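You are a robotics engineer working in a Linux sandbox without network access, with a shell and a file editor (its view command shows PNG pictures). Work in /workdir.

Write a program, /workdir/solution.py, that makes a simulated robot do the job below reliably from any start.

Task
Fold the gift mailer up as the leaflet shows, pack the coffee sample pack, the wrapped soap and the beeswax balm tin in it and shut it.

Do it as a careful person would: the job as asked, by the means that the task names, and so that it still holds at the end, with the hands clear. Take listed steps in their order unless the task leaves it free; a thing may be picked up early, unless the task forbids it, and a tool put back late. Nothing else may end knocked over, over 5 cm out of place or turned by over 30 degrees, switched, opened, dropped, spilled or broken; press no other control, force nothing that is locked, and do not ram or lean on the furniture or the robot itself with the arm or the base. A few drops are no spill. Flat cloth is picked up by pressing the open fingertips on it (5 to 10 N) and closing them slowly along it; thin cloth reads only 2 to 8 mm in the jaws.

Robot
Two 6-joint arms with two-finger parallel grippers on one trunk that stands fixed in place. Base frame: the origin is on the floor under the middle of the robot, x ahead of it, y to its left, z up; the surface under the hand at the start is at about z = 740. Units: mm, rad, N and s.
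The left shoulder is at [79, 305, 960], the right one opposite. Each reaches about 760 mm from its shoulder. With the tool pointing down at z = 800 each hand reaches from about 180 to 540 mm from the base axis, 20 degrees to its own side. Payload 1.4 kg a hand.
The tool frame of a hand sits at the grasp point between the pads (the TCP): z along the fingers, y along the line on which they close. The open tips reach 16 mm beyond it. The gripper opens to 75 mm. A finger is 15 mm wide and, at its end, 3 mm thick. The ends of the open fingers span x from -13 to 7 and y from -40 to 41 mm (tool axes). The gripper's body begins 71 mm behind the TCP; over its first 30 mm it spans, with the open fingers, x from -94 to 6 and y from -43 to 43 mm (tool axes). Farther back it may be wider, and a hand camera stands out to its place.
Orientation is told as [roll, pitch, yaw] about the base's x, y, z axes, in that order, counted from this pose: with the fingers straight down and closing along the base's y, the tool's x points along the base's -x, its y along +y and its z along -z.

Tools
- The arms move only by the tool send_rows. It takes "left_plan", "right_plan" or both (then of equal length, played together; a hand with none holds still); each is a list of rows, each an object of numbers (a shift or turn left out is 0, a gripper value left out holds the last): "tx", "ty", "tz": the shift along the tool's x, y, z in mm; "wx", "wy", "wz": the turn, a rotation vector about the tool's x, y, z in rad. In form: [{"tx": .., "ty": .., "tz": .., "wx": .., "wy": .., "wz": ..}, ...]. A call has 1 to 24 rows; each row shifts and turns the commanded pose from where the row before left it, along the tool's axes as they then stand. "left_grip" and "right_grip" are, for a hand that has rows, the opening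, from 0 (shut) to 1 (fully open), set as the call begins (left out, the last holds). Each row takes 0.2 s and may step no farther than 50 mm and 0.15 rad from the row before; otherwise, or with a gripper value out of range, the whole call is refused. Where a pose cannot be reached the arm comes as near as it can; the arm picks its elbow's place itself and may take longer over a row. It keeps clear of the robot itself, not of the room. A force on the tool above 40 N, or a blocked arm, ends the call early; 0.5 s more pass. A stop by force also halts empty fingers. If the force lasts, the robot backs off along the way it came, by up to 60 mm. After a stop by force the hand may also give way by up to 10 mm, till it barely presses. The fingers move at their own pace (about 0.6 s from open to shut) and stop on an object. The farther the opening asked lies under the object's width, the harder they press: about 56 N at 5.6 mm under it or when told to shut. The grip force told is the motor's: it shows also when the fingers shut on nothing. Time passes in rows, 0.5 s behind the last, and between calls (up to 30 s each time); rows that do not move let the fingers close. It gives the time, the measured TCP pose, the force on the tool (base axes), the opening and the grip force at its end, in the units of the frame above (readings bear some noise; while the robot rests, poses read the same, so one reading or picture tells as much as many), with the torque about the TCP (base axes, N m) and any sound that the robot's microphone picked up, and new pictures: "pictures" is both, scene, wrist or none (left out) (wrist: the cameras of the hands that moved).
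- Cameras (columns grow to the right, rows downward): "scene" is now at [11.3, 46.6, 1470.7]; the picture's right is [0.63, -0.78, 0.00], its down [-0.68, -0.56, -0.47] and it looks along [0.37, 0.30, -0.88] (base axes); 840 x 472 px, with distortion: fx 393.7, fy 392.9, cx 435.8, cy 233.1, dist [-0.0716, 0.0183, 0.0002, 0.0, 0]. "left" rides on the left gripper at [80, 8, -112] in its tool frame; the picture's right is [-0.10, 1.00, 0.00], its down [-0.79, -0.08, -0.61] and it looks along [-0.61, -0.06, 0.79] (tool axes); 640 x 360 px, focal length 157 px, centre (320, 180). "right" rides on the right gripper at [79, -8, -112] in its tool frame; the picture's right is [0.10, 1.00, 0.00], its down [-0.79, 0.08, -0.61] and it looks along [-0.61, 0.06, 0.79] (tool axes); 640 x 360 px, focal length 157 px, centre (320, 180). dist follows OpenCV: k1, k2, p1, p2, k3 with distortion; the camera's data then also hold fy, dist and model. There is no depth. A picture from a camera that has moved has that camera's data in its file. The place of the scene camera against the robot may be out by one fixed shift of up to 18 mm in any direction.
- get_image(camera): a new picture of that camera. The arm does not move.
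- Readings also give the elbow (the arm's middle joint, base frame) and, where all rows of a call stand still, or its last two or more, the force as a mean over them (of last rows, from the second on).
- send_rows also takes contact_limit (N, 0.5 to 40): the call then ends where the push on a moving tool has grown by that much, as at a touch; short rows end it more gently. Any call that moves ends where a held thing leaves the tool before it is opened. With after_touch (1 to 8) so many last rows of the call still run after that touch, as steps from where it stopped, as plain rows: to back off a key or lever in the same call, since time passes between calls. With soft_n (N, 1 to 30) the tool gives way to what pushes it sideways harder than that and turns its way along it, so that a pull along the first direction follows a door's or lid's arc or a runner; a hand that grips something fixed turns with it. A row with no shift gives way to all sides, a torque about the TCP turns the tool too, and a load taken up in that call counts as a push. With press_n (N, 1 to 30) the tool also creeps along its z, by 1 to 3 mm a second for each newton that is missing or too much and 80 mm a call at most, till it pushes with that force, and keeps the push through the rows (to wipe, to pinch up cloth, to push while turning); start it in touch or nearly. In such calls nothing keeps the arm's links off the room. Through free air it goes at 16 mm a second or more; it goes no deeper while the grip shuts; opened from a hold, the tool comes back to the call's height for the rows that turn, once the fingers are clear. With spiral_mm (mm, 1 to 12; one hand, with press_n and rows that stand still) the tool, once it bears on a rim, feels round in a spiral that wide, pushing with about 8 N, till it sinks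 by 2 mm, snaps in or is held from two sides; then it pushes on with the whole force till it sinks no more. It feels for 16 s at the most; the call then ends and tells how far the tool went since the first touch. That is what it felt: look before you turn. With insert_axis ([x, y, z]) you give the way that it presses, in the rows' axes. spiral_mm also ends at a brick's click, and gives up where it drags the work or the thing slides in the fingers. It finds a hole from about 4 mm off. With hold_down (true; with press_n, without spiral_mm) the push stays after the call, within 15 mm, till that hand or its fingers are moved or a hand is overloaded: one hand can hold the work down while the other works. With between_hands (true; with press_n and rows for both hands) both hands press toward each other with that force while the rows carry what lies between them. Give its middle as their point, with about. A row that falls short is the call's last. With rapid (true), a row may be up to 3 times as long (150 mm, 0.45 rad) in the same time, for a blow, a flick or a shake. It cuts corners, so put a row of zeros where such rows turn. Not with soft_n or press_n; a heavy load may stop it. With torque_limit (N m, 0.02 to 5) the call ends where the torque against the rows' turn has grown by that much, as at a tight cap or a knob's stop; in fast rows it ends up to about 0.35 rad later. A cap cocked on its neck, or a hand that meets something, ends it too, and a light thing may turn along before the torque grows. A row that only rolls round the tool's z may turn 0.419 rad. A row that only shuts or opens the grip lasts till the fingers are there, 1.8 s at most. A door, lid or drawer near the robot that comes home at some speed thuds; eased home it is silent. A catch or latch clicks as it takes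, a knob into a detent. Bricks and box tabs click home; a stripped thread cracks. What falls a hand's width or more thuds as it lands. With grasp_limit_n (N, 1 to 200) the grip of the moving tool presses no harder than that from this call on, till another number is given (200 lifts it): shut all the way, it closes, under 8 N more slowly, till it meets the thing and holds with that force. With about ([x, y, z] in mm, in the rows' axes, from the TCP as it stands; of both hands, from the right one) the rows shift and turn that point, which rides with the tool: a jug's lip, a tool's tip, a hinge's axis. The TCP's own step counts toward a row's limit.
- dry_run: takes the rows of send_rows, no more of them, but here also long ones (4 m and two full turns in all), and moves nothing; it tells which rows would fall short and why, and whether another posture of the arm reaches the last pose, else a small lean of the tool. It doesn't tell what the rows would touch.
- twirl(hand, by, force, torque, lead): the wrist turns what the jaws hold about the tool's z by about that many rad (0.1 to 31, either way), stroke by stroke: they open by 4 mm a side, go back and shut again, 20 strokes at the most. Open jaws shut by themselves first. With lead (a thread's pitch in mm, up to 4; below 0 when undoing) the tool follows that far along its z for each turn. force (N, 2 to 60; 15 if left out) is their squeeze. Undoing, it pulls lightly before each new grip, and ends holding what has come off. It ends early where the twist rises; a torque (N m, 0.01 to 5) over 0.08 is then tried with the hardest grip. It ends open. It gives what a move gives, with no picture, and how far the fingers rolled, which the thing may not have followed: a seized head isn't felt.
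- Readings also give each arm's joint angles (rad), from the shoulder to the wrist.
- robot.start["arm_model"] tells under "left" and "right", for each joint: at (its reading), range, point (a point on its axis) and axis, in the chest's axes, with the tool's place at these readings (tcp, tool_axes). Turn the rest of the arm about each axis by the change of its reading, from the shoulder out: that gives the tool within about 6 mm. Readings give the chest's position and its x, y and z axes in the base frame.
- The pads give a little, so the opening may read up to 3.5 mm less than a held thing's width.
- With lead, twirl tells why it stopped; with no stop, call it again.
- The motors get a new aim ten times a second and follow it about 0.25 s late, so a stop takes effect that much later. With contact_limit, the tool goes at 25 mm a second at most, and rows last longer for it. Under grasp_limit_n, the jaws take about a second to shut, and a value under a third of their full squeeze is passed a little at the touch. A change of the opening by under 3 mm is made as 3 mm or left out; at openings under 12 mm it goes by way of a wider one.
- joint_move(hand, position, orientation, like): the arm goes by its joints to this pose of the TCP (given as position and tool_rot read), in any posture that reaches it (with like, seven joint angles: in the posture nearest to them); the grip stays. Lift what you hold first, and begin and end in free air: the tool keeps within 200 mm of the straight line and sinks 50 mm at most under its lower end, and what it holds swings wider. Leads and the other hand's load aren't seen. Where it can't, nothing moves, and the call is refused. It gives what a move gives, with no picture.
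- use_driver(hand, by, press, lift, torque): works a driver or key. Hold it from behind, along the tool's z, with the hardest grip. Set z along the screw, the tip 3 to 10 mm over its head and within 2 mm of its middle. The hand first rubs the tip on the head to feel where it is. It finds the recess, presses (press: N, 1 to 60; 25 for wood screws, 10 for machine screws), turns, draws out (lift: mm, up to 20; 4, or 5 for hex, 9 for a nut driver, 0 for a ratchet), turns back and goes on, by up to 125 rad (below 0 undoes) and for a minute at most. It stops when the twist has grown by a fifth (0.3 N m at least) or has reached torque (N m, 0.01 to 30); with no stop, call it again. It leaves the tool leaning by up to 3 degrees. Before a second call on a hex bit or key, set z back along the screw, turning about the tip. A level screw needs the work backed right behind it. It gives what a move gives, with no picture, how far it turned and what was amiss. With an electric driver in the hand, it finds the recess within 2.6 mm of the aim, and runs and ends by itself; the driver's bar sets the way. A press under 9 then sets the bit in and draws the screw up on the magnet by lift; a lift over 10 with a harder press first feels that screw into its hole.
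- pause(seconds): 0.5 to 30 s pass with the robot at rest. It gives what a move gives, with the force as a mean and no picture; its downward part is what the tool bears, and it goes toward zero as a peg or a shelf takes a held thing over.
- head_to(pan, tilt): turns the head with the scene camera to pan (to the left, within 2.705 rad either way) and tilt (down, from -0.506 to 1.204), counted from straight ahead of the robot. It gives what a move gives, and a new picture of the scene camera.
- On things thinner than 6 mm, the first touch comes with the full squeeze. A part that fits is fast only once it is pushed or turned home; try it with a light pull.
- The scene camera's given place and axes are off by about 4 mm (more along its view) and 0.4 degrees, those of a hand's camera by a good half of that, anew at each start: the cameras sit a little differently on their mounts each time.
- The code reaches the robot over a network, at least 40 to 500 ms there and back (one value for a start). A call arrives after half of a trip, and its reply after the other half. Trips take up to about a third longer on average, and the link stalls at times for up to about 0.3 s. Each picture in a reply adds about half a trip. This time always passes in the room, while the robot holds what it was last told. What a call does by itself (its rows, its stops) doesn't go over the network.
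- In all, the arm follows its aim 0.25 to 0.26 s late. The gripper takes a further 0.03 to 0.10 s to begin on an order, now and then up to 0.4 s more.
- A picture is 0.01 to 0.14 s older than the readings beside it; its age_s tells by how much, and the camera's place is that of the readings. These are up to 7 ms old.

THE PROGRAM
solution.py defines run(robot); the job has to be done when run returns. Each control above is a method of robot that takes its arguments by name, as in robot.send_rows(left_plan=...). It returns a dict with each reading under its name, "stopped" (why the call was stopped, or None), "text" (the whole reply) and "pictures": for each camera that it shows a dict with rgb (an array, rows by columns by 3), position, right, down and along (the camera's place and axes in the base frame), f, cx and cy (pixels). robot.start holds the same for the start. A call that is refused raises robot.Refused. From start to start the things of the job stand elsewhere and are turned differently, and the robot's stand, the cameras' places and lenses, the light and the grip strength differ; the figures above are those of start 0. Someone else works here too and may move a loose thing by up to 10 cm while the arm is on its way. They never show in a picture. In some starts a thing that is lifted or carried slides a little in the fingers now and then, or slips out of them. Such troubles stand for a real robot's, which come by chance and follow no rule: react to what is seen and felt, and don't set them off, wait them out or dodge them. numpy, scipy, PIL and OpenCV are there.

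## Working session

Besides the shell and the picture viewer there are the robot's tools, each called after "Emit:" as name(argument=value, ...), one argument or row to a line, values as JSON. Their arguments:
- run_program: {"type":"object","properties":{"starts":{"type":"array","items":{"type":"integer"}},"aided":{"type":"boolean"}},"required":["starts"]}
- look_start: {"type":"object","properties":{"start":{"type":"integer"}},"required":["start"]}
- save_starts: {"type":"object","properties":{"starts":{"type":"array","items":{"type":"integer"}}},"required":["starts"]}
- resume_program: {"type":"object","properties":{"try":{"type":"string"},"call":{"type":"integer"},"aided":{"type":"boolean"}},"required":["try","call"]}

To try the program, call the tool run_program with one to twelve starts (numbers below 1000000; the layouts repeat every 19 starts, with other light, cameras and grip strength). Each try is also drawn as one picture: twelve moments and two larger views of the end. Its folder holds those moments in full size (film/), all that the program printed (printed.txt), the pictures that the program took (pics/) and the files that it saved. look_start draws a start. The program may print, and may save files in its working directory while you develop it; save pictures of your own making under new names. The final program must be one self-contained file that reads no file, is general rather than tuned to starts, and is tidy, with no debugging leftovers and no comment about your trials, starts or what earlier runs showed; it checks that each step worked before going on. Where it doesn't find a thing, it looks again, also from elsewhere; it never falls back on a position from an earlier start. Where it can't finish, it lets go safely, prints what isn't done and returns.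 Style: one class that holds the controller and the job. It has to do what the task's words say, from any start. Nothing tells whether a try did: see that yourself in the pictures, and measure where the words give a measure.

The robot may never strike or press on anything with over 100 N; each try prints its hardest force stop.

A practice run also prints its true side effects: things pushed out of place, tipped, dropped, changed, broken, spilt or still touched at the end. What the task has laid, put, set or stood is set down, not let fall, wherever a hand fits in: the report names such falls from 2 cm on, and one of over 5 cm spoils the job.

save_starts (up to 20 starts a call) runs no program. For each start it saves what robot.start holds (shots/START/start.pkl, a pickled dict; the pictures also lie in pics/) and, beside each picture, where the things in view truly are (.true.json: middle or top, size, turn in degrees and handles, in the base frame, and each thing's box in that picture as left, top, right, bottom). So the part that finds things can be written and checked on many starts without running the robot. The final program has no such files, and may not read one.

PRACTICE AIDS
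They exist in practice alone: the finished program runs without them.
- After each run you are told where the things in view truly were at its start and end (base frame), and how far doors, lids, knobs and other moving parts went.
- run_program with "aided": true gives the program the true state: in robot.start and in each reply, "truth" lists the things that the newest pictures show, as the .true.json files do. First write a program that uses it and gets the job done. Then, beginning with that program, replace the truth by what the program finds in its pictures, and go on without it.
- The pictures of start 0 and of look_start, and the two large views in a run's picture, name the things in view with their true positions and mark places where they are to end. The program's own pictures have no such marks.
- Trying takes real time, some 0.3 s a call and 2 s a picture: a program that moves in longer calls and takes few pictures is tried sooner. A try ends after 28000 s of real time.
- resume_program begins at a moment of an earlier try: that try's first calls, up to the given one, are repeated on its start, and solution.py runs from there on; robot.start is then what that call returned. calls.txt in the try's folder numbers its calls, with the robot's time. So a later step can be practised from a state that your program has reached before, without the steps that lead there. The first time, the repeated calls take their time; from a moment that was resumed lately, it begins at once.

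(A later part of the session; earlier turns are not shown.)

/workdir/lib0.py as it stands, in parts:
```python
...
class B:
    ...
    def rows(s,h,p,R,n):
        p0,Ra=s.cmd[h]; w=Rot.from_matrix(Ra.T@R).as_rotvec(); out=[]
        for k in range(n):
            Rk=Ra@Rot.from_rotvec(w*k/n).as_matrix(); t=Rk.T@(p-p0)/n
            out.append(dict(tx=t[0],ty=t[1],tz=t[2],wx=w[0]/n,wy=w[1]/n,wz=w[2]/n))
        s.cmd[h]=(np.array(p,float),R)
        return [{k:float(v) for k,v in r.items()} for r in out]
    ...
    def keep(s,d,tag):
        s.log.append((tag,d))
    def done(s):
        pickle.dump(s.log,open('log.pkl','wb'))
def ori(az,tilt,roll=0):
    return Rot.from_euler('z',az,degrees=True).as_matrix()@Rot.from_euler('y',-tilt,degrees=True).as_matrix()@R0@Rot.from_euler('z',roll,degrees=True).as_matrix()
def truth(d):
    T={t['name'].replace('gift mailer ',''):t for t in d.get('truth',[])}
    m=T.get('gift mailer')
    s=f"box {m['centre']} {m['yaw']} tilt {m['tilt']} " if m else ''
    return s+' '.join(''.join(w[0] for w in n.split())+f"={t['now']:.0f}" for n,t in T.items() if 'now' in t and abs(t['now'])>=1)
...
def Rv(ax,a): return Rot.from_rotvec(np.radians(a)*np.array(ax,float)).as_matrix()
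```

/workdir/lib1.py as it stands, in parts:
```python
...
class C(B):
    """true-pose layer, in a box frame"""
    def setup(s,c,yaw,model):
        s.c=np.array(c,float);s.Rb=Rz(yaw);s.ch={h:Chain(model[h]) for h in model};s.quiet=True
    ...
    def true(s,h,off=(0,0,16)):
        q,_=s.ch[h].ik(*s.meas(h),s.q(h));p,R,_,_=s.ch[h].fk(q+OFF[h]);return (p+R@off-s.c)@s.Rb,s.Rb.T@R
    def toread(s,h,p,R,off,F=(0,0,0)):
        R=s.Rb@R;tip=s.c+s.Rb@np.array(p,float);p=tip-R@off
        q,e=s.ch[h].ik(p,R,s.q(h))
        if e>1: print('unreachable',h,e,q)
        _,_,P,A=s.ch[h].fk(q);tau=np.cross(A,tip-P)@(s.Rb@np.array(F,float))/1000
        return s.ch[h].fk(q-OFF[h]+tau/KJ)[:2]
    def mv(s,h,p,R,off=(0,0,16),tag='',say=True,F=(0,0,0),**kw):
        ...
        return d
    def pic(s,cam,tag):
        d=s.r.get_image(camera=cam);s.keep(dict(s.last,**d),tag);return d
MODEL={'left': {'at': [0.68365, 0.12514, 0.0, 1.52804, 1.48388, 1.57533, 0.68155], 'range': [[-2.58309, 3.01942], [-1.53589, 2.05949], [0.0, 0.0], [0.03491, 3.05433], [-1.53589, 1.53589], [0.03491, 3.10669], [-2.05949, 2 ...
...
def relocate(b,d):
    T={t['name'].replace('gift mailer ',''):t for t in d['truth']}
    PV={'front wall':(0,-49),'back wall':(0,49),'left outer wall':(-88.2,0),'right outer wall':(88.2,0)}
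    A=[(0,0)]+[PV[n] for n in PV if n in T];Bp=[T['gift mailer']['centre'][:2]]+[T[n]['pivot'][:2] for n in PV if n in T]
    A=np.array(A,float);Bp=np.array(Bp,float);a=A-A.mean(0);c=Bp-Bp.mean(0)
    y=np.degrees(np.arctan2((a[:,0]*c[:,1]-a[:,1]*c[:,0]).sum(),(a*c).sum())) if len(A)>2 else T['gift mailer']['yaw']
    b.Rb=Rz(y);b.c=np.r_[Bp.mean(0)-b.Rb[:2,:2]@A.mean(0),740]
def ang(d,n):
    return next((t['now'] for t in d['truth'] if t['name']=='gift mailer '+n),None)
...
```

Emit:
run_program(
  starts=[17],
  aided=true,
)

```text
start 17: the program ran to its end; ended at 23 s after 15 calls; force stops 0; side effects: parcel box is still touched; picture: runs/016_start17/film.png
truly, at the start (base frame, mm): gift mailer middle [367.0, 133.0, 741.0], turned -81.0 degrees; coffee sample pack middle [437.0, -128.0, 756.0], turned -81.0 degrees; gift mailer inside top [371.0, 134.0, 743.0], turned -81.0 degrees; wrapped soap middle [351.0, -141.0, 756.0], turned -81.0 degrees; beeswax balm tin middle [279.0, -152.0, 756.0], turned -81.0 degrees; goods board middle [363.0, -139.0, 744.0], turned -81.0 degrees; gift mailer front wall middle [293.0, 122.0, 741.0], turned to 0.0 degrees (shut 90.0, open 0.0); gift mailer right inner wall middle [393.0, -39.0, 741.0], turned to 0.0 degrees (shut 90.0, open 0.0); gift mailer right front ear middle [310.0, 17.0, 741.0], turned to -0.0 degrees (shut 90.0, open 0.0); gift mailer right wall top middle [389.0, -10.0, 741.0], turned to -0.0 degrees (shut 90.0, open 0.0); gift mailer left front ear middle [278.0, 227.0, 741.0], turned to -0.0 degrees (shut 90.0, open 0.0); gift mailer right outer wall middle [384.0, 19.0, 741.0], turned to -0.0 degrees (shut 90.0, open 0.0); gift mailer left outer wall middle [349.0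, 247.0, 741.0], turned to -0.0 degrees (shut 90.0, open 0.0); gift mailer left wall top middle [345.0, 276.0, 741.0], turned to -0.0 degrees (shut 90.0, open 0.0); gift mailer back wall middle [442.0, 144.0, 741.0], turned to -0.0 degrees (shut 90.0, open 0.0); gift mailer right back ear middle [456.0, 39.0, 741.0], turned to 0.0 degrees (shut 90.0, open 0.0)
truly, at the end (base frame, mm): gift mailer middle [371.0, 134.0, 741.0], turned -79.0 degrees; coffee sample pack middle [437.0, -128.0, 756.0], turned -81.0 degrees; gift mailer inside top [374.0, 135.0, 743.0], turned -79.0 degrees; wrapped soap middle [351.0, -141.0, 756.0], turned -81.0 degrees; beeswax balm tin middle [279.0, -152.0, 756.0], turned -81.0 degrees; gift mailer left outer wall middle [349.0, 247.0, 742.0], turned to 0.0 degrees (shut 90.0, open 0.0); gift mailer right front ear middle [318.0, 16.0, 742.0], turned to 0.0 degrees (shut 90.0, open 0.0); gift mailer right outer wall middle [392.0, 21.0, 742.0], turned to 0.0 degrees (shut 90.0, open 0.0); gift mailer back wall middle [445.0, 148.0, 742.0], turned to 0.0 degrees (shut 90.0, open 0.0); gift mailer left back ear middle [423.0, 252.0, 742.0], turned to 0.0 degrees (shut 90.0, open 0.0); gift mailer left wall top middle [343.0, 276.0, 742.0], turned to -0.0 degrees (shut 90.0, open 0.0); gift mailer right wall top middle [398.0, -8.0, 742.0], turned to 0.0 degrees (shut 90.0, open 0.0); gift mailer front wall middle [297.0, 120.0, 742.0], turned to 0.1 degrees (shut 90.0, open 0.0); gift mailer left front ear middle [278.0, 224.0, 742.0], turned to 0.0 degrees (shut 90.0, open 0.0); gift mailer right inner wall middle [404.0, -37.0, 742.0], turned to -0.0 degrees (shut 90.0, open 0.0); gift mailer left inner wall middle [338.0, 305.0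, 742.0], turned to -0.0 degrees (shut 90.0, open 0.0)
truly, parts that move: gift mailer front wall turns from 90 (shut) to 0 (open) degrees: 0 at the start, 0 to 0.6 on the way, 0.1 at the end; gift mailer right inner wall turns from 90 (shut) to 0 (open) degrees: 0 at the start, 0 to 0 on the way, -0 at the end; gift mailer right front ear turns from 90 (shut) to 0 (open) degrees: -0 at the start, -0 to -0 on the way, 0 at the end; gift mailer right wall top turns from 90 (shut) to 0 (open) degrees: -0 at the start, -0 to -0 on the way, 0 at the end; gift mailer left front ear turns from 90 (shut) to 0 (open) degrees: -0 at the start, -0 to -0 on the way, 0 at the end; gift mailer right outer wall turns from 90 (shut) to 0 (open) degrees: -0 at the start, -0 to -0 on the way, 0 at the end; gift mailer left outer wall turns from 90 (shut) to 0 (open) degrees: -0 at the start, -0 to -0 on the way, 0 at the end; gift mailer left wall top turns from 90 (shut) to 0 (open) degrees: -0 at the start, -0 to -0 on the way, -0 at the end
L l cmd [-45.  15.   3.] at [-44.   15.1   7. ] rot [ 0.2 -0.1  0.1] F [-0.  -0.7  3.3]  box [367.0, 133.0, 741.0] -81.0 tilt 0 
L l cmd [-45.  15.   4.] at [-48.6  11.5   2.9] rot [-0.5  0.9 -0. ] F [ 0.9 -1.4 22.5]  box [367.0, 133.0, 741.0] -81.0 tilt 0 
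down r cmd [  70. -106.   -1.] at [  72.2 -107.7    0.9] rot [-0.1 -0.5 -0.2] F [ 2.1 -2.7  5.9]  box [367.0, 133.0, 741.0] -81.0 tilt 0 
in r cmd [  70. -102.   -1.] at [ 72.5 -99.8   1. ] rot [ 1.  -0.4 -0.7] F [ 2.5 -3.5  1.9]  box [367.0, 133.0, 741.0] -81.0 tilt 0 
in r cmd [  70. -102.    0.] at [ 73.1 -98.3   1.2] rot [ 1.2 -0.5 -0.5] F [ 1.9 -5.5  2.9]  box [367.0, 133.0, 741.0] -81.0 tilt 0 
in r cmd [  70. -102.    0.] at [ 73.6 -95.3   1.5] rot [ 1.4 -0.6 -0.8] F [ 1.9 -6.6 -1.4]  box [368.0, 133.0, 741.0] -80.0 tilt 0 
up r cmd [  70.  -101.9    3.8] at [ 73.4 -91.4   4.6] rot [ 1.5 -0.2 -0.9] F [ 0.8 -6.7 -2.8]  box [370.0, 134.0, 742.0] -79.0 tilt 0 
up r cmd [  70.  -101.5    8.4] at [ 51.5 -44.3  34.9] rot [11.2  4.2 -2.4] F [-0.9  0.1 -1.6]  box [371.0, 134.0, 741.0] -79.0 tilt 0 
up r cmd [  70.  -100.2   14.7] at [ 55.  -43.6  36.4] rot [11.2  3.4 -2.6] F [ 0.6 -0.6 -1.5]  box [371.0, 134.0, 741.0] -79.0 tilt 0 
up r cmd [ 70.  -97.   23.4] at [ 62.1 -46.   36.2] rot [10.3  2.  -2.6] F [ 2.5 -3.7  0.5]  box [371.0, 134.0, 741.0] -79.0 tilt 0 
up r cmd [ 70.  -92.4  31.4] at [ 71.  -57.6  33.6] rot [ 7.1 -0.2 -1.9] F [-0.3  0.7 -0.7]  box [371.0, 134.0, 741.0] -79.0 tilt 0
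```

```bash
cd /workdir && cat > e7.py <<'E'
def run(robot):
    b=C(robot);b.setup([367,133,740.],-81,MODEL);Rb=b.Rb
    RL=Rb.T@ori(-50,30)
    b.mv('left',(20,0,40),RL,grip=0,say=False)
    A=(0,-37.5,16)
    def RR(lean): return Rv([0,1,0],lean)@Rb.T@ori(9,5)
    R=RR(12)
    b.mv('right',(207,22,120),R,A,grip=1,pictures='both',say=False)
    b.mv('left',(20,10,3),RL,step=10,say=False)
    d=b.mv('left',(20,10,4),RL,F=(0,0,-22),n=3,tag='L')
    b.mv('right',(207,22,20),R,A,say=False)
    b.mv('right',(205,22,-1),R,A,F=(0,0,-1),step=8,tag='down')
    b.mv('right',(199,22,-1),R,A,F=(-2.5,0,-2),tag='in',step=8)
    b.mv('right',(199,22,0),R,A,F=(-5,0,-2),tag='in',step=8)
    for a in (1,3,6,10,15,22,30):
        r=np.radians(a);u=np.array([-np.cos(r),0,-np.sin(r)]);n=np.array([-np.sin(r),0,np.cos(r)])
        d=b.mv('right',np.array([88.2,22,1])-111*u,R,A,F=5*u+.5*n,tag='up',n=2)
    b.pic('right','x')
    b.done()
E
cat lib0.py lib1.py e7.py > solution.py
```

```text
(no output)
```

Emit:
run_program(
  starts=[17],
  aided=true,
)

```text
start 17: the program ran to its end; ended at 21 s after 16 calls; force stops 0; side effects: parcel box is still touched; picture: runs/017_start17/film.png
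truly, at the start (base frame, mm): gift mailer middle [367.0, 133.0, 741.0], turned -81.0 degrees; coffee sample pack middle [437.0, -128.0, 756.0], turned -81.0 degrees; gift mailer inside top [371.0, 134.0, 743.0], turned -81.0 degrees; wrapped soap middle [351.0, -141.0, 756.0], turned -81.0 degrees; beeswax balm tin middle [279.0, -152.0, 756.0], turned -81.0 degrees; goods board middle [363.0, -139.0, 744.0], turned -81.0 degrees; gift mailer front wall middle [293.0, 122.0, 741.0], turned to 0.0 degrees (shut 90.0, open 0.0); gift mailer right inner wall middle [393.0, -39.0, 741.0], turned to 0.0 degrees (shut 90.0, open 0.0); gift mailer right front ear middle [310.0, 17.0, 741.0], turned to -0.0 degrees (shut 90.0, open 0.0); gift mailer right wall top middle [389.0, -10.0, 741.0], turned to -0.0 degrees (shut 90.0, open 0.0); gift mailer left front ear middle [278.0, 227.0, 741.0], turned to -0.0 degrees (shut 90.0, open 0.0); gift mailer right outer wall middle [384.0, 19.0, 741.0], turned to -0.0 degrees (shut 90.0, open 0.0); gift mailer left outer wall middle [349.0, 247.0, 741.0], turned to -0.0 degrees (shut 90.0, open 0.0); gift mailer left wall top middle [345.0, 276.0, 741.0], turned to -0.0 degrees (shut 90.0, open 0.0); gift mailer back wall middle [442.0, 144.0, 741.0], turned to -0.0 degrees (shut 90.0, open 0.0); gift mailer right back ear middle [456.0, 39.0, 741.0], turned to 0.0 degrees (shut 90.0, open 0.0)
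truly, at the end (base frame, mm): gift mailer middle [368.0, 133.0, 741.0], turned -81.0 degrees; coffee sample pack middle [437.0, -128.0, 756.0], turned -81.0 degrees; gift mailer inside top [372.0, 133.0, 743.0], turned -81.0 degrees; wrapped soap middle [351.0, -141.0, 756.0], turned -81.0 degrees; beeswax balm tin middle [279.0, -152.0, 756.0], turned -81.0 degrees; gift mailer back wall middle [443.0, 144.0, 742.0], turned to 0.0 degrees (shut 90.0, open 0.0); gift mailer front wall middle [294.0, 121.0, 742.0], turned to 0.0 degrees (shut 90.0, open 0.0); gift mailer right outer wall middle [385.0, 19.0, 742.0], turned to 0.5 degrees (shut 90.0, open 0.0); gift mailer right wall top middle [390.0, -11.0, 742.0], turned to -0.4 degrees (shut 90.0, open 0.0); gift mailer right inner wall middle [394.0, -39.0, 742.0], turned to -0.4 degrees (shut 90.0, open 0.0); gift mailer right back ear middle [457.0, 39.0, 742.0], turned to 0.0 degrees (shut 90.0, open 0.0); gift mailer right front ear middle [311.0, 16.0, 742.0], turned to 0.0 degrees (shut 90.0, open 0.0); gift mailer left outer wall middle [350.0, 246.0, 742.0], turned to 0.0 degrees (shut 90.0, open 0.0); gift mailer left back ear middle [425.0, 249.0, 742.0], turned to 0.0 degrees (shut 90.0, open 0.0); gift mailer left front ear middle [278.0, 226.0, 742.0], turned to 0.0 degrees (shut 90.0, open 0.0); gift mailer lid middle [516.0, 155.0, 742.0], turned to -0.0 degrees (shut 90.0, open 0.0)
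truly, parts that move: gift mailer front wall turns from 90 (shut) to 0 (open) degrees: 0 at the start, 0 to 0 on the way, 0 at the end; gift mailer right inner wall turns from 90 (shut) to 0 (open) degrees: 0 at the start, -0.4 to 6.8 on the way, -0.4 at the end; gift mailer right front ear turns from 90 (shut) to 0 (open) degrees: -0 at the start, -0 to -0 on the way, 0 at the end; gift mailer right wall top turns from 90 (shut) to 0 (open) degrees: -0 at the start, -0.4 to 7.3 on the way, -0.4 at the end; gift mailer left front ear turns from 90 (shut) to 0 (open) degrees: -0 at the start, -0 to -0 on the way, 0 at the end; gift mailer right outer wall turns from 90 (shut) to 0 (open) degrees: -0 at the start, -0 to 6.4 on the way, 0.5 at the end; gift mailer left outer wall turns from 90 (shut) to 0 (open) degrees: -0 at the start, -0 to -0 on the way, 0 at the end; gift mailer left wall top turns from 90 (shut) to 0 (open) degrees: -0 at the start, -0 to -0 on the way, -0 at the end
L l cmd [20. 10.  4.] at [15.1  4.2  2.2] rot [-1.   1.1 -0.2] F [ 0.8 -1.6 22.9]  box [368.0, 132.0, 741.0] -81.0 tilt 0 
down r cmd [205.  22.  -1.] at [207.2  23.8  -1.2] rot [ 0.2  0.1 -0.2] F [-0.3  0.7  1.3]  box [368.0, 132.0, 741.0] -81.0 tilt 0 
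in r cmd [199.  22.  -1.] at [197.9  20.3  -2.1] rot [-0.1  0.6  0.1] F [1.  3.3 0.4]  box [368.0, 132.0, 741.0] -81.0 tilt 0 
in r cmd [199.  22.   0.] at [197.   20.6  -1.4] rot [-0.1  0.8  0.2] F [ 3.7  1.9 -0.1]  box [368.0, 132.0, 741.0] -81.0 tilt 0 
up r cmd [199.2  22.    2.9] at [196.8  20.4   1.1] rot [-0.5  0.6  0.2] F [ 5.7 -4.   0.1]  box [368.0, 133.0, 741.0] -81.0 tilt 0 row=2
up r cmd [199.   22.    6.8] at [196.5  20.5   3.3] rot [-0.5  0.6  0.2] F [ 4.   0.1 -1.4]  box [368.0, 133.0, 741.0] -81.0 tilt 0 row=2
up r cmd [198.6  22.   12.6] at [196.2  20.7   9.1] rot [-0.5  0.6  0.3] F [ 3.9  0.3 -0.6]  box [368.0, 133.0, 741.0] -81.0 tilt 0 riw=2 rwt=3 row=3
up r cmd [197.5  22.   20.3] at [195.2  20.8  15.6] rot [-0.3  0.8  0.5] F [ 6.2 -0.1 -2.5]  box [368.0, 133.0, 741.0] -81.0 tilt 0 riw=4 rwt=4 row=5
up r cmd [195.4  22.   29.7] at [193.4  20.7  23.5] rot [-0.3  0.5  0.2] F [ 3.  -0.2 -0.7]  box [368.0, 133.0, 741.0] -81.0 tilt 0 riw=7 rwt=7 row=6
up r cmd [191.1  22.   42.6] at [171.9  17.3  39.1] rot [-0.9  3.2  1.4] F [ 0.2  0.8 -1.4]  box [368.0, 133.0, 741.0] -81.0 tilt 0 
up r cmd [184.3  22.   56.5] at [158.7  24.2  53.9] rot [0.6 4.5 1.2] F [-2.1  3.7 -0.4]  box [368.0, 133.0, 741.0] -81.0 tilt 0
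```

```bash
cd /workdir && python - <<'E'
s=open('lib1.py').read()
s=s.replace("    def pic(s,cam,tag):",'''    def path(s,h,W,off=(0,0,16),tag='',say=True,step=45,**kw):
        off=np.array(off,float);rows=[]
        if 'grip' in kw: kw[h+'_grip']=kw.pop('grip')
        for w in W:
            p,R=s.toread(h,w[0],w[1],off,w[2] if len(w)>2 else (0,0,0));p0,Ra=s.cmd[h]
            n=max(1,int(np.ceil(np.linalg.norm(p-p0)/step)),int(np.ceil(Rot.from_matrix(Ra.T@R).magnitude()/.145)))
            rows+=s.rows(h,p,R,n)
        for a in range(0,len(rows),24):
            d=s.last=s.r.send_rows(**{h+'_plan':rows[a:a+24]},**kw)
            x=[l for l in d['text'].split('\\n') if not l.startswith(('t:','left_','right_','chest','head')) and 'joints allow' not in l]
            if x: print('!!',x)
        s.keep(d,tag);pt,Rt=s.true(h,off)
        if say: print(f"{tag} {h[0]} cmd {np.array(W[-1][0],float)} at {pt} F {np.array(d[h+'_force'])@s.Rb} op {d[h+'_opening']}",truth(d))
        return d
    def pic(s,cam,tag):''')
open('lib1.py','w').write(s)
E
cat > e8.py <<'E'
def run(robot):
    b=C(robot);b.setup([367,133,740.],-81,MODEL);Rb=b.Rb
    RL=Rb.T@ori(-50,30)
    b.mv('left',(20,0,40),RL,grip=0,say=False)
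    A=(0,-37.5,16)
    def RR(lean): return Rv([0,1,0],lean)@Rb.T@ori(9,5)
    R=RR(12)
    b.mv('right',(207,22,120),R,A,grip=1,pictures='both',say=False)
    b.mv('left',(20,10,3),RL,step=10,say=False)
    d=b.mv('left',(20,10,4),RL,F=(0,0,-22),n=3,tag='L')
    for top,N in((20,6),(35,6),(50,7),(70,7)):
        relocate(b,b.last)
        b.path('right',[((215,22,70),R),((207,22,20),R),((206,22,8),R),((205,22,-1),R,(0,0,-1))],A,say=False)
        b.path('right',[((199,22,-1),R,(-2.5,0,-2)),((199,22,0),R,(-N,0,-2))],A,tag='in',step=10)
        W=[]
        for a in np.linspace(0,top,5)[1:]:
            r=np.radians(a);u=np.array([-np.cos(r),0,-np.sin(r)]);n=np.array([-np.sin(r),0,np.cos(r)])
            W.append((np.array([142,22,1])-57*u,R,N*u+min(1.5,a/15)*n))
        d=b.path('right',W,A,tag='up%d'%top)
        p=b.true('right',A)[0]
        d=b.path('right',[(p+[15,0,10],R),((215,22,70),R)],A,tag='off')
        if ang(d,'right inner wall')>8: break
    print(truth(robot.pause(seconds=10)))
    b.done()
E
cat lib0.py lib1.py e8.py > solution.py
```

```text
(no output)
```

Emit:
run_program(
  starts=[17],
  aided=true,
)

```text
start 17: the program ran to its end; ended at 45 s after 21 calls; force stops 0; side effects: parcel box is still touched; picture: runs/018_start17/film.png
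truly, at the start (base frame, mm): gift mailer middle [367.0, 133.0, 741.0], turned -81.0 degrees; coffee sample pack middle [437.0, -128.0, 756.0], turned -81.0 degrees; gift mailer inside top [371.0, 134.0, 743.0], turned -81.0 degrees; wrapped soap middle [351.0, -141.0, 756.0], turned -81.0 degrees; beeswax balm tin middle [279.0, -152.0, 756.0], turned -81.0 degrees; goods board middle [363.0, -139.0, 744.0], turned -81.0 degrees; gift mailer front wall middle [293.0, 122.0, 741.0], turned to 0.0 degrees (shut 90.0, open 0.0); gift mailer right inner wall middle [393.0, -39.0, 741.0], turned to 0.0 degrees (shut 90.0, open 0.0); gift mailer right front ear middle [310.0, 17.0, 741.0], turned to -0.0 degrees (shut 90.0, open 0.0); gift mailer right wall top middle [389.0, -10.0, 741.0], turned to -0.0 degrees (shut 90.0, open 0.0); gift mailer left front ear middle [278.0, 227.0, 741.0], turned to -0.0 degrees (shut 90.0, open 0.0); gift mailer right outer wall middle [384.0, 19.0, 741.0], turned to -0.0 degrees (shut 90.0, open 0.0); gift mailer left outer wall middle [349.0, 247.0, 741.0], turned to -0.0 degrees (shut 90.0, open 0.0); gift mailer left wall top middle [345.0, 276.0, 741.0], turned to -0.0 degrees (shut 90.0, open 0.0); gift mailer back wall middle [442.0, 144.0, 741.0], turned to -0.0 degrees (shut 90.0, open 0.0); gift mailer right back ear middle [456.0, 39.0, 741.0], turned to 0.0 degrees (shut 90.0, open 0.0)
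truly, at the end (base frame, mm): gift mailer middle [368.0, 133.0, 741.0], turned -81.0 degrees; coffee sample pack middle [437.0, -128.0, 756.0], turned -81.0 degrees; gift mailer inside top [372.0, 133.0, 743.0], turned -81.0 degrees; wrapped soap middle [351.0, -141.0, 756.0], turned -81.0 degrees; beeswax balm tin middle [279.0, -152.0, 756.0], turned -81.0 degrees; gift mailer back wall middle [443.0, 144.0, 742.0], turned to 0.0 degrees (shut 90.0, open 0.0); gift mailer right inner wall middle [394.0, -37.0, 756.0], turned to 2.8 degrees (shut 90.0, open 0.0); gift mailer front wall middle [293.0, 121.0, 742.0], turned to 0.0 degrees (shut 90.0, open 0.0); gift mailer right wall top middle [390.0, -10.0, 747.0], turned to 12.4 degrees (shut 90.0, open 0.0); gift mailer right outer wall middle [385.0, 19.0, 744.0], turned to 4.6 degrees (shut 90.0, open 0.0); gift mailer right back ear middle [457.0, 39.0, 742.0], turned to 0.0 degrees (shut 90.0, open 0.0); gift mailer right front ear middle [311.0, 17.0, 742.0], turned to 0.0 degrees (shut 90.0, open 0.0); gift mailer left outer wall middle [350.0, 246.0, 742.0], turned to 0.0 degrees (shut 90.0, open 0.0); gift mailer left back ear middle [425.0, 249.0, 742.0], turned to 0.0 degrees (shut 90.0, open 0.0); goods board middle [363.0, -139.0, 744.0], turned -81.0 degrees; gift mailer left front ear middle [278.0, 226.0, 742.0], turned to 0.0 degrees (shut 90.0, open 0.0)
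truly, parts that move: gift mailer front wall turns from 90 (shut) to 0 (open) degrees: 0 at the start, 0 to 0 on the way, 0 at the end; gift mailer right inner wall turns from 90 (shut) to 0 (open) degrees: 0 at the start, -0.1 to 15.7 on the way, 2.8 at the end; gift mailer right front ear turns from 90 (shut) to 0 (open) degrees: -0 at the start, -0 to -0 on the way, 0 at the end; gift mailer right wall top turns from 90 (shut) to 0 (open) degrees: -0 at the start, -0.2 to 33.3 on the way, 12.4 at the end; gift mailer left front ear turns from 90 (shut) to 0 (open) degrees: -0 at the start, -0 to -0 on the way, 0 at the end; gift mailer right outer wall turns from 90 (shut) to 0 (open) degrees: -0 at the start, -0 to 19.7 on the way, 4.6 at the end; gift mailer left outer wall turns from 90 (shut) to 0 (open) degrees: -0 at the start, -0 to -0 on the way, 0 at the end; gift mailer left wall top turns from 90 (shut) to 0 (open) degrees: -0 at the start, -0 to -0 on the way, -0 at the end
L l cmd [20. 10.  4.] at [14.9  4.2  2.3] rot [-1.2  1.1 -0.1] F [ 0.8 -1.6 22.7]  box [368.0, 133.0, 741.0] -81.0 tilt 0 
in r cmd [199.  22.   0.] at [195.8  18.5  -2.1] F [ 7.5 -4.6  1.4] op 74.9 box [368.0, 133.0, 741.0] -81.0 tilt 0 
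up20 r cmd [195.6  22.   20.5] at [194.   18.8  14.1] F [ 7.1 -1.4 -1.2] op 74.9 box [368.0, 133.0, 741.0] -81.0 tilt 0 riw=5 rwt=6 row=3
off r cmd [215.  22.  70.] at [213.1  20.7  66.1] F [-0.3  0.1 -1.4] op 74.9 box [368.0, 133.0, 741.0] -81.0 tilt 0 
in r cmd [199.  22.   0.] at [195.7  21.8  -1.5] F [5.6 0.4 0.4] op 74.9 box [368.0, 133.0, 741.0] -81.0 tilt 0 
up35 r cmd [188.7  22.   33.7] at [190.1  22.   26.3] F [ 6.4  0.2 -0.4] op 74.9 box [368.0, 133.0, 741.0] -81.0 tilt 0 riw=12 rwt=12 row=3
off r cmd [215.  22.  70.] at [214.   20.4  64.9] F [-0.7  2.1 -1.8] op 74.9 box [368.0, 133.0, 741.0] -81.0 tilt 0 
in r cmd [199.  22.   0.] at [195.2  21.6  -2.5] F [10.2 -5.5  0.3] op 74.9 box [368.0, 133.0, 741.0] -81.0 tilt 0 
up50 r cmd [178.6  22.   44.7] at [183.8  22.   35.2] F [ 6.4 -1.4  0.8] op 74.9 box [368.0, 133.0, 741.0] -81.0 tilt 0 riw=16 rwt=21 row=3
off r cmd [215.  22.  70.] at [216.4  21.7  66.7] F [-1.9  5.  -1.4] op 74.9 box [368.0, 133.0, 741.0] -81.0 tilt 0 riw=1 rwt=7
in r cmd [199.  22.   0.] at [194.1  21.7  -2.4] F [ 6.8 -4.6  0.2] op 74.9 box [368.0, 133.0, 741.0] -81.0 tilt 0 riw=1 rwt=6
up70 r cmd [161.5  22.   54.6] at [153.9  19.4  41.6] F [ 2.9 -2.7  1.5] op 74.9 box [368.0, 133.0, 741.0] -81.0 tilt 0 riw=16 rwt=33 row=20
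off r cmd [215.  22.  70.] at [213.6  24.5  67.3] F [ 0.8 -2.   0.1] op 74.9 box [368.0, 133.0, 741.0] -81.0 tilt 0 riw=3 rwt=12 row=5
box [368.0, 133.0, 741.0] -81.0 tilt 0 riw=3 rwt=12 row=5
```

```bash
cd /workdir && cat > e9.py <<'E'
def run(robot):
    b=C(robot);b.setup([367,133,740.],-81,MODEL);Rb=b.Rb
    RL=Rb.T@ori(-65,35)
    b.mv('left',(-50,10,40),RL,grip=0,say=False)
    A=(0,-37.5,16)
    def RR(lean): return Rv([0,1,0],lean)@Rb.T@ori(9,5)
    R=RR(12)
    b.mv('right',(207,22,120),R,A,grip=1,pictures='both',say=False)
    b.mv('left',(-50,10,3),RL,step=10,say=False)
    d=b.mv('left',(-50,10,4),RL,F=(0,0,-22),n=3,tag='L')
    for top,N in((60,7),):
        b.path('right',[((215,22,70),R),((207,22,20),R),((206,22,8),R),((205,22,-1),R,(0,0,-1))],A,say=False)
        b.path('right',[((199,22,-1),R,(-2.5,0,-2)),((199,22,0),R,(-N,0,-2))],A,tag='in',step=10)
        W=[]
        for a in np.linspace(0,top,5)[1:]:
            r=np.radians(a);u=np.array([-np.cos(r),0,-np.sin(r)]);n=np.array([-np.sin(r),0,np.cos(r)])
            W.append((np.array([142,22,1])-57*u,R,N*u+min(1.5,a/15)*n))
        d=b.path('right',W,A,tag='up%d'%top)
        p=b.true('right',A)[0]
        d=b.path('right',[(p+[15,0,10],R),((215,22,70),R)],A,tag='off')
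    R=RR(40)
    b.path('right',[((215,0,70),R)],grip=0,say=False)
    b.path('right',[((205,0,3),R),((190,0,3),R)],step=20,tag='under')
    for x,z in((160,10),(135,25),(110,35),(90,40),(70,40),(55,35),(40,28)):
        b.path('right',[((150,0,10),R),((x,0,z),R),((x,0,z),R)],step=25,tag='push')
        b.path('right',[((160,0,8),R),((195,0,8),R)],step=25,tag='rel')
    b.pic('scene','x')
    print(truth(robot.pause(seconds=30)))
    b.done()
E
cat lib0.py lib1.py e9.py > solution.py
```

```text
(no output)
```

Emit:
run_program(
  starts=[17],
  aided=true,
)

```text
start 17: the program ran to its end; ended at 75 s after 26 calls; force stops 1, the hardest at 40 N; side effects: parcel board was pushed out of place; parcel box is still touched; parcel board is still touched; picture: runs/019_start17/film.png
truly, at the start (base frame, mm): gift mailer middle [367.0, 133.0, 741.0], turned -81.0 degrees; coffee sample pack middle [437.0, -128.0, 756.0], turned -81.0 degrees; gift mailer inside top [371.0, 134.0, 743.0], turned -81.0 degrees; wrapped soap middle [351.0, -141.0, 756.0], turned -81.0 degrees; beeswax balm tin middle [279.0, -152.0, 756.0], turned -81.0 degrees; goods board middle [363.0, -139.0, 744.0], turned -81.0 degrees; gift mailer front wall middle [293.0, 122.0, 741.0], turned to 0.0 degrees (shut 90.0, open 0.0); gift mailer right inner wall middle [393.0, -39.0, 741.0], turned to 0.0 degrees (shut 90.0, open 0.0); gift mailer right front ear middle [310.0, 17.0, 741.0], turned to -0.0 degrees (shut 90.0, open 0.0); gift mailer right wall top middle [389.0, -10.0, 741.0], turned to -0.0 degrees (shut 90.0, open 0.0); gift mailer left front ear middle [278.0, 227.0, 741.0], turned to -0.0 degrees (shut 90.0, open 0.0); gift mailer right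 outer wall middle [384.0, 19.0, 741.0], turned to -0.0 degrees (shut 90.0, open 0.0); gift mailer left outer wall middle [349.0, 247.0, 741.0], turned to -0.0 degrees (shut 90.0, open 0.0); gift mailer left wall top middle [345.0, 276.0, 741.0], turned to -0.0 degrees (shut 90.0, open 0.0); gift mailer back wall middle [442.0, 144.0, 741.0], turned to -0.0 degrees (shut 90.0, open 0.0); gift mailer right back ear middle [456.0, 39.0, 741.0], turned to 0.0 degrees (shut 90.0, open 0.0)
truly, at the end (base frame, mm): gift mailer middle [368.0, 176.0, 741.0], turned -83.0 degrees; coffee sample pack middle [418.0, -249.0, 756.0], turned -109.0 degrees; gift mailer inside top [372.0, 177.0, 743.0], turned -83.0 degrees; wrapped soap middle [336.0, -220.0, 756.0], turned -110.0 degrees; beeswax balm tin middle [267.0, -196.0, 756.0], turned -110.0 degrees; goods board middle [347.0, -225.0, 744.0], turned -110.0 degrees; gift mailer left outer wall middle [354.0, 290.0, 742.0], turned to 0.1 degrees (shut 90.0, open 0.0); gift mailer back wall middle [443.0, 185.0, 742.0], turned to 0.0 degrees (shut 90.0, open 0.0); gift mailer front wall middle [293.0, 167.0, 742.0], turned to 0.1 degrees (shut 90.0, open 0.0); gift mailer left back ear middle [428.0, 290.0, 742.0], turned to 0.1 degrees (shut 90.0, open 0.0); gift mailer left wall top middle [350.0, 320.0, 742.0], turned to -0.0 degrees (shut 90.0, open 0.0); gift mailer left front ear middle [281.0, 272.0, 742.0], turned to 0.0 degrees (shut 90.0, open 0.0); gift mailer left inner wall middle [347.0, 349.0, 742.0], turned to -0.0 degrees (shut 90.0, open 0.0); gift mailer lid middle [516.0, 194.0, 742.0], turned to -0.0 degrees (shut 90.0, open 0.0); gift mailer left lid wing middle [505.0, 290.0, 742.0], turned to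 0.0 degrees (shut 90.0, open 0.0); gift mailer right outer wall middle [382.0, 62.0, 742.0], turned to 0.0 degrees (shut 90.0, open 0.0)
truly, parts that move: gift mailer front wall turns from 90 (shut) to 0 (open) degrees: 0 at the start, 0 to 0.1 on the way, 0.1 at the end; gift mailer right inner wall turns from 90 (shut) to 0 (open) degrees: 0 at the start, 0 to 22.9 on the way, 5.1 at the end; gift mailer right front ear turns from 90 (shut) to 0 (open) degrees: -0 at the start, -0 to 0.1 on the way, 0.1 at the end; gift mailer right wall top turns from 90 (shut) to 0 (open) degrees: -0 at the start, -0 to 27.1 on the way, 7 at the end; gift mailer left front ear turns from 90 (shut) to 0 (open) degrees: -0 at the start, -0 to -0 on the way, 0 at the end; gift mailer right outer wall turns from 90 (shut) to 0 (open) degrees: -0 at the start, -0 to 0.6 on the way, 0 at the end; gift mailer left outer wall turns from 90 (shut) to 0 (open) degrees: -0 at the start, -0 to 0.1 on the way, 0.1 at the end; gift mailer left wall top turns from 90 (shut) to 0 (open) degrees: -0 at the start, -0 to -0 on the way, -0 at the end
. ] F [ 8.1 -4.5  1.7] op 74.9 box [367.0, 133.0, 741.0] -81.0 tilt 0 
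up60 r cmd [170.5  22.   50.4] at [177.1  19.5  39.8] F [ 8.7 -3.6  3.6] op 74.9 box [367.0, 133.0, 741.0] -81.0 tilt 0 riw=23 rwt=27
off r cmd [215.  22.  70.] at [215.7  23.3  69.4] F [-0.6  0.9  0. ] op 74.9 box [367.0, 133.0, 741.0] -81.0 tilt 0 riw=5 rwt=8
under r cmd [190.   0.   3.] at [200.3   3.2   5.2] F [ 3.3 -0.6  1.4] op 0.0 box [367.0, 133.0, 741.0] -81.0 tilt 0 riw=5 rwt=6
push r cmd [160.   0.  10.] at [198.4   3.4  -1.8] F [10.8  2.3  0.3] op 0.0 box [367.0, 133.0, 741.0] -81.0 tilt 0 riw=2 rwt=3
rel r cmd [195.   0.   8.] at [199.3   2.5   5.1] F [ 1.  -0.9  0.8] op 0.0 box [367.0, 133.0, 741.0] -81.0 tilt 0 riw=6 rwt=8
push r cmd [135.   0.  25.] at [191.9   3.6  -1.7] F [14.9 -0.7  2.1] op 0.0 box [367.0, 139.0, 741.0] -81.0 tilt 0 riw=2 rwt=3
rel r cmd [195.   0.   8.] at [196.1  -0.2   6. ] F [-0.2  1.8  0.3] op 0.0 box [367.0, 139.0, 741.0] -81.0 tilt 0 riw=6 rwt=8
push r cmd [110.   0.  35.] at [178.4  -2.4  -0.3] F [16.  -0.1  0.4] op 0.0 box [367.0, 152.0, 741.0] -82.0 tilt 0 riw=3 rwt=3
rel r cmd [195.   0.   8.] at [194.2   0.5   8.6] F [-0.5  0.6 -0.7] op 0.0 box [367.0, 152.0, 741.0] -82.0 tilt 0 riw=5 rwt=7
push r cmd [90.  0. 40.] at [164.7  -4.7  -0.1] F [15.8 -2.9  0.6] op 0.0 box [367.0, 166.0, 741.0] -83.0 tilt 0 rwt=2
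rel r cmd [195.   0.   8.] at [198.7  -0.9   6.3] F [-1.  -1.3 -0.1] op 0.0 box [367.0, 166.0, 741.0] -83.0 tilt 0 riw=4 rwt=6
push r cmd [70.  0. 40.] at [70.1 -1.1 39.5] F [-0.7 -1.1 -0.1] op 0.0 box [367.0, 166.0, 741.0] -83.0 tilt 0 rwt=6 riw=4
rel r cmd [195.   0.   8.] at [193.3   4.6   9. ] F [-0.7  0.4  0.7] op 0.0 box [367.0, 166.0, 741.0] -83.0 tilt 0 riw=4 rwt=6
push r cmd [55.  0. 35.] at [54.   1.3 40. ] F [ 1.7 -2.2 -0.4] op 0.0 box [367.0, 166.0, 741.0] -83.0 tilt 0 rwt=6 riw=4
rel r cmd [195.   0.   8.] at [195.6  -0.4   5.4] F [0.3 1.4 1.3] op 0.0 box [367.0, 166.0, 741.0] -83.0 tilt 0 riw=5 rwt=7
!! ['stops so far: 1, the hardest at 40 N', 'stopped in row 6 (left hand): the force on the tool passed its limit at 40 N (the readings are from after the stop); the commanded pose is now the measured one']
push r cmd [40.  0. 28.] at [168.2   2.4  -1.7] F [ 0.6 -0.1  1.3] op 0.0 box [368.0, 176.0, 741.0] -83.0 tilt 0 riw=5 rwt=7
!! ['stops so far: 1, the hardest at 40 N']
rel r cmd [195.   0.   8.] at [317.  -12.4  -0.8] F [-1.9 -3.6  0.7] op 0.0 box [368.0, 176.0, 741.0] -83.0 tilt 0 
box [368.0, 176.0, 741.0] -83.0 tilt 0
```

```bash
cd /workdir && python - <<'E'
s=open('e9.py').read()
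a=s.index("    R=RR(40)")
s=s[:a]+'''    b.path('right',[((207,22,20),R),((205,22,-1),R,(0,0,-1))],A,say=False)
    b.path('right',[((190,22,-1),R),((180,22,10),R),((160,22,25),R),((140,22,35),R)],A,tag='p2',step=15)
    b.path('right',[((190,22,20),R),((215,22,30),R),((215,22,70),R)],A,tag='off')
    R=RR(40)
    b.path('right',[((215,0,70),R)],grip=0,say=False)
    b.path('right',[((205,0,5),R),((180,0,3),R)],step=20,tag='under')
    for x,z in((135,25),(110,35),(90,40),(70,40),(55,35),(40,28)):
        d=b.path('right',[((160,0,8),R),((x,0,z),R),((x,0,z),R)],step=25,tag='push')
        if np.linalg.norm(b.true('right')[0]-[x,0,z])>45: break
        b.path('right',[((160,0,12),R),((190,0,12),R)],step=25,tag='rel')
    b.pic('scene','x')
    print(truth(robot.pause(seconds=30)))
    b.done()
'''
open('e9.py','w').write(s)
E
cat lib0.py lib1.py e9.py > solution.py
```

```text
(no output)
```

Emit:
run_program(
  starts=[17],
  aided=true,
)

```text
start 17: the program ran to its end; ended at 63 s after 20 calls; force stops 0; side effects: parcel box is still touched; parcel box right roll is still touched; parcel box right inner is still touched; picture: runs/020_start17/film.png
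truly, at the start (base frame, mm): gift mailer middle [367.0, 133.0, 741.0], turned -81.0 degrees; coffee sample pack middle [437.0, -128.0, 756.0], turned -81.0 degrees; gift mailer inside top [371.0, 134.0, 743.0], turned -81.0 degrees; wrapped soap middle [351.0, -141.0, 756.0], turned -81.0 degrees; beeswax balm tin middle [279.0, -152.0, 756.0], turned -81.0 degrees; goods board middle [363.0, -139.0, 744.0], turned -81.0 degrees; gift mailer front wall middle [293.0, 122.0, 741.0], turned to 0.0 degrees (shut 90.0, open 0.0); gift mailer right inner wall middle [393.0, -39.0, 741.0], turned to 0.0 degrees (shut 90.0, open 0.0); gift mailer right front ear middle [310.0, 17.0, 741.0], turned to -0.0 degrees (shut 90.0, open 0.0); gift mailer right wall top middle [389.0, -10.0, 741.0], turned to -0.0 degrees (shut 90.0, open 0.0); gift mailer left front ear middle [278.0, 227.0, 741.0], turned to -0.0 degrees (shut 90.0, open 0.0); gift mailer right outer wall middle [384.0, 19.0, 741.0], turned to -0.0 degrees (shut 90.0, open 0.0); gift mailer left outer wall middle [349.0, 247.0, 741.0], turned to -0.0 degrees (shut 90.0, open 0.0); gift mailer left wall top middle [345.0, 276.0, 741.0], turned to -0.0 degrees (shut 90.0, open 0.0); gift mailer back wall middle [442.0, 144.0, 741.0], turned to -0.0 degrees (shut 90.0, open 0.0); gift mailer right back ear middle [456.0, 39.0, 741.0], turned to 0.0 degrees (shut 90.0, open 0.0)
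truly, at the end (base frame, mm): gift mailer middle [367.0, 136.0, 741.0], turned -81.0 degrees; coffee sample pack middle [437.0, -128.0, 756.0], turned -81.0 degrees; gift mailer inside top [371.0, 136.0, 743.0], turned -81.0 degrees; wrapped soap middle [351.0, -141.0, 756.0], turned -81.0 degrees; beeswax balm tin middle [279.0, -152.0, 756.0], turned -81.0 degrees; gift mailer right inner wall middle [389.0, -9.0, 794.0], turned to 11.5 degrees (shut 90.0, open 0.0); gift mailer right wall top middle [388.0, -1.0, 766.0], turned to 39.6 degrees (shut 90.0, open 0.0); gift mailer right outer wall middle [384.0, 24.0, 752.0], turned to 23.9 degrees (shut 90.0, open 0.0); gift mailer left outer wall middle [350.0, 249.0, 742.0], turned to 0.0 degrees (shut 90.0, open 0.0); gift mailer left back ear middle [425.0, 252.0, 742.0], turned to 0.0 degrees (shut 90.0, open 0.0); gift mailer back wall middle [442.0, 147.0, 741.0], turned to 0.0 degrees (shut 90.0, open 0.0); gift mailer left wall top middle [346.0, 279.0, 742.0], turned to -0.0 degrees (shut 90.0, open 0.0); gift mailer right front ear middle [310.0, 20.0, 742.0], turned to 0.0 degrees (shut 90.0, open 0.0); gift mailer right back ear middle [456.0, 42.0, 742.0], turned to 0.0 degrees (shut 90.0, open 0.0); gift mailer left front ear middle [278.0, 229.0, 742.0], turned to 0.0 degrees (shut 90.0, open 0.0); gift mailer front wall middle [293.0, 124.0, 742.0], turned to 0.0 degrees (shut 90.0, open 0.0)
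truly, parts that move: gift mailer front wall turns from 90 (shut) to 0 (open) degrees: 0 at the start, 0 to 0 on the way, 0 at the end; gift mailer right inner wall turns from 90 (shut) to 0 (open) degrees: 0 at the start, 0 to 25.6 on the way, 11.5 at the end; gift mailer right front ear turns from 90 (shut) to 0 (open) degrees: -0 at the start, -0 to -0 on the way, 0 at the end; gift mailer right wall top turns from 90 (shut) to 0 (open) degrees: -0 at the start, -0 to 42.4 on the way, 39.6 at the end; gift mailer left front ear turns from 90 (shut) to 0 (open) degrees: -0 at the start, -0 to -0 on the way, 0 at the end; gift mailer right outer wall turns from 90 (shut) to 0 (open) degrees: -0 at the start, -0 to 23.9 on the way, 23.9 at the end; gift mailer left outer wall turns from 90 (shut) to 0 (open) degrees: -0 at the start, -0 to -0 on the way, 0 at the end; gift mailer left wall top turns from 90 (shut) to 0 (open) degrees: -0 at the start, -0 to -0 on the way, -0 at the end
L l cmd [-50.  10.   4.] at [-54.    7.4   2.7] rot [-0.6  1.1  0. ] F [ 0.2 -1.5 22.8]  box [367.0, 133.0, 741.0] -81.0 tilt 0 
in r cmd [199.  22.   0.] at [195.5  19.6  -2.4] F [ 5.5 -1.7  2.4] op 74.9 box [367.0, 133.0, 741.0] -81.0 tilt 0 
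up60 r cmd [170.5  22.   50.4] at [175.2  19.6  41.6] F [ 8.2 -4.2  2.5] op 74.9 box [367.0, 133.0, 741.0] -81.0 tilt 0 riw=26 rwt=28
off r cmd [215.  22.  70.] at [214.5  21.5  69.3] F [-2.   7.  -1.4] op 74.9 box [367.0, 133.0, 741.0] -81.0 tilt 0 riw=7 rwt=8
p2 r cmd [140.  22.  35.] at [153.2  23.   36.6] F [ 5.1 -5.9  0.9] op 74.9 box [367.0, 133.0, 741.0] -81.0 tilt 0 riw=25 rwt=35 row=14
off r cmd [215.  22.  70.] at [213.   19.2  66.5] F [ 2.  -3.6 -1.6] op 74.9 box [367.0, 133.0, 741.0] -81.0 tilt 0 riw=10 rwt=14
under r cmd [180.   0.   3.] at [186.3   2.5   4.5] F [ 2.5 -3.5  2.3] op 0.0 box [367.0, 133.0, 741.0] -81.0 tilt 0 riw=12 rwt=16
push r cmd [135.   0.  25.] at [148.6  -1.1  17.1] F [ 5.5 -0.1 -0.1] op 0.0 box [367.0, 133.0, 741.0] -81.0 tilt 0 riw=22 rwt=34 row=10
rel r cmd [190.   0.  12.] at [188.9  -0.2  11.2] F [-0.6  1.2 -0.6] op 0.0 box [367.0, 133.0, 741.0] -81.0 tilt 0 riw=11 rwt=17 row=2
push r cmd [110.   0.  35.] at [141.8  -2.3  18.1] F [ 9.5 -0.2  0.8] op 0.0 box [367.0, 133.0, 741.0] -81.0 tilt 0 riw=17 rwt=38 row=17
rel r cmd [190.   0.  12.] at [189.8  -0.1  10.1] F [-1.   1.  -0.1] op 0.0 box [367.0, 134.0, 741.0] -81.0 tilt 0 riw=10 rwt=17 row=4
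push r cmd [90.  0. 40.] at [139.7  -1.7  19.3] F [12.9 -1.8  2.5] op 0.0 box [367.0, 134.0, 741.0] -81.0 tilt 0 riw=15 rwt=42 row=18
box [367.0, 136.0, 741.0] -81.0 tilt 0 riw=12 rwt=40 row=24
```

```bash
cd /workdir && python - <<'E'
s=open('e9.py').read()
a=s.index("    for x,z in")
s=s[:a]+'''    def arc(a,r=50,f=3.5):
        t=np.radians(a);n=np.array([-np.sin(t),0,np.cos(t)]);return (np.array([88.2,0,1.4])+r*np.array([np.cos(t),0,np.sin(t)])-4*n,R,f*n)
    for top in (50,70,90,110,130):
        d=b.path('right',[((160,0,8),R),((145,0,8),R)]+[arc(a) for a in np.arange(20,top+1,10)],step=25,tag='push%d'%top)
        if top==110: print(truth(robot.pause(seconds=20)))
        if np.linalg.norm(b.true('right')[0]-arc(top)[0])>45: break
        b.path('right',[((140,0,30),R),((160,0,12),R),((200,0,10),R)],step=25,tag='rel')
    b.pic('scene','x')
    print(truth(robot.pause(seconds=30)))
    b.done()
'''
open('e9.py','w').write(s)
E
cat lib0.py lib1.py e9.py > solution.py
```

```text
(no output)
```

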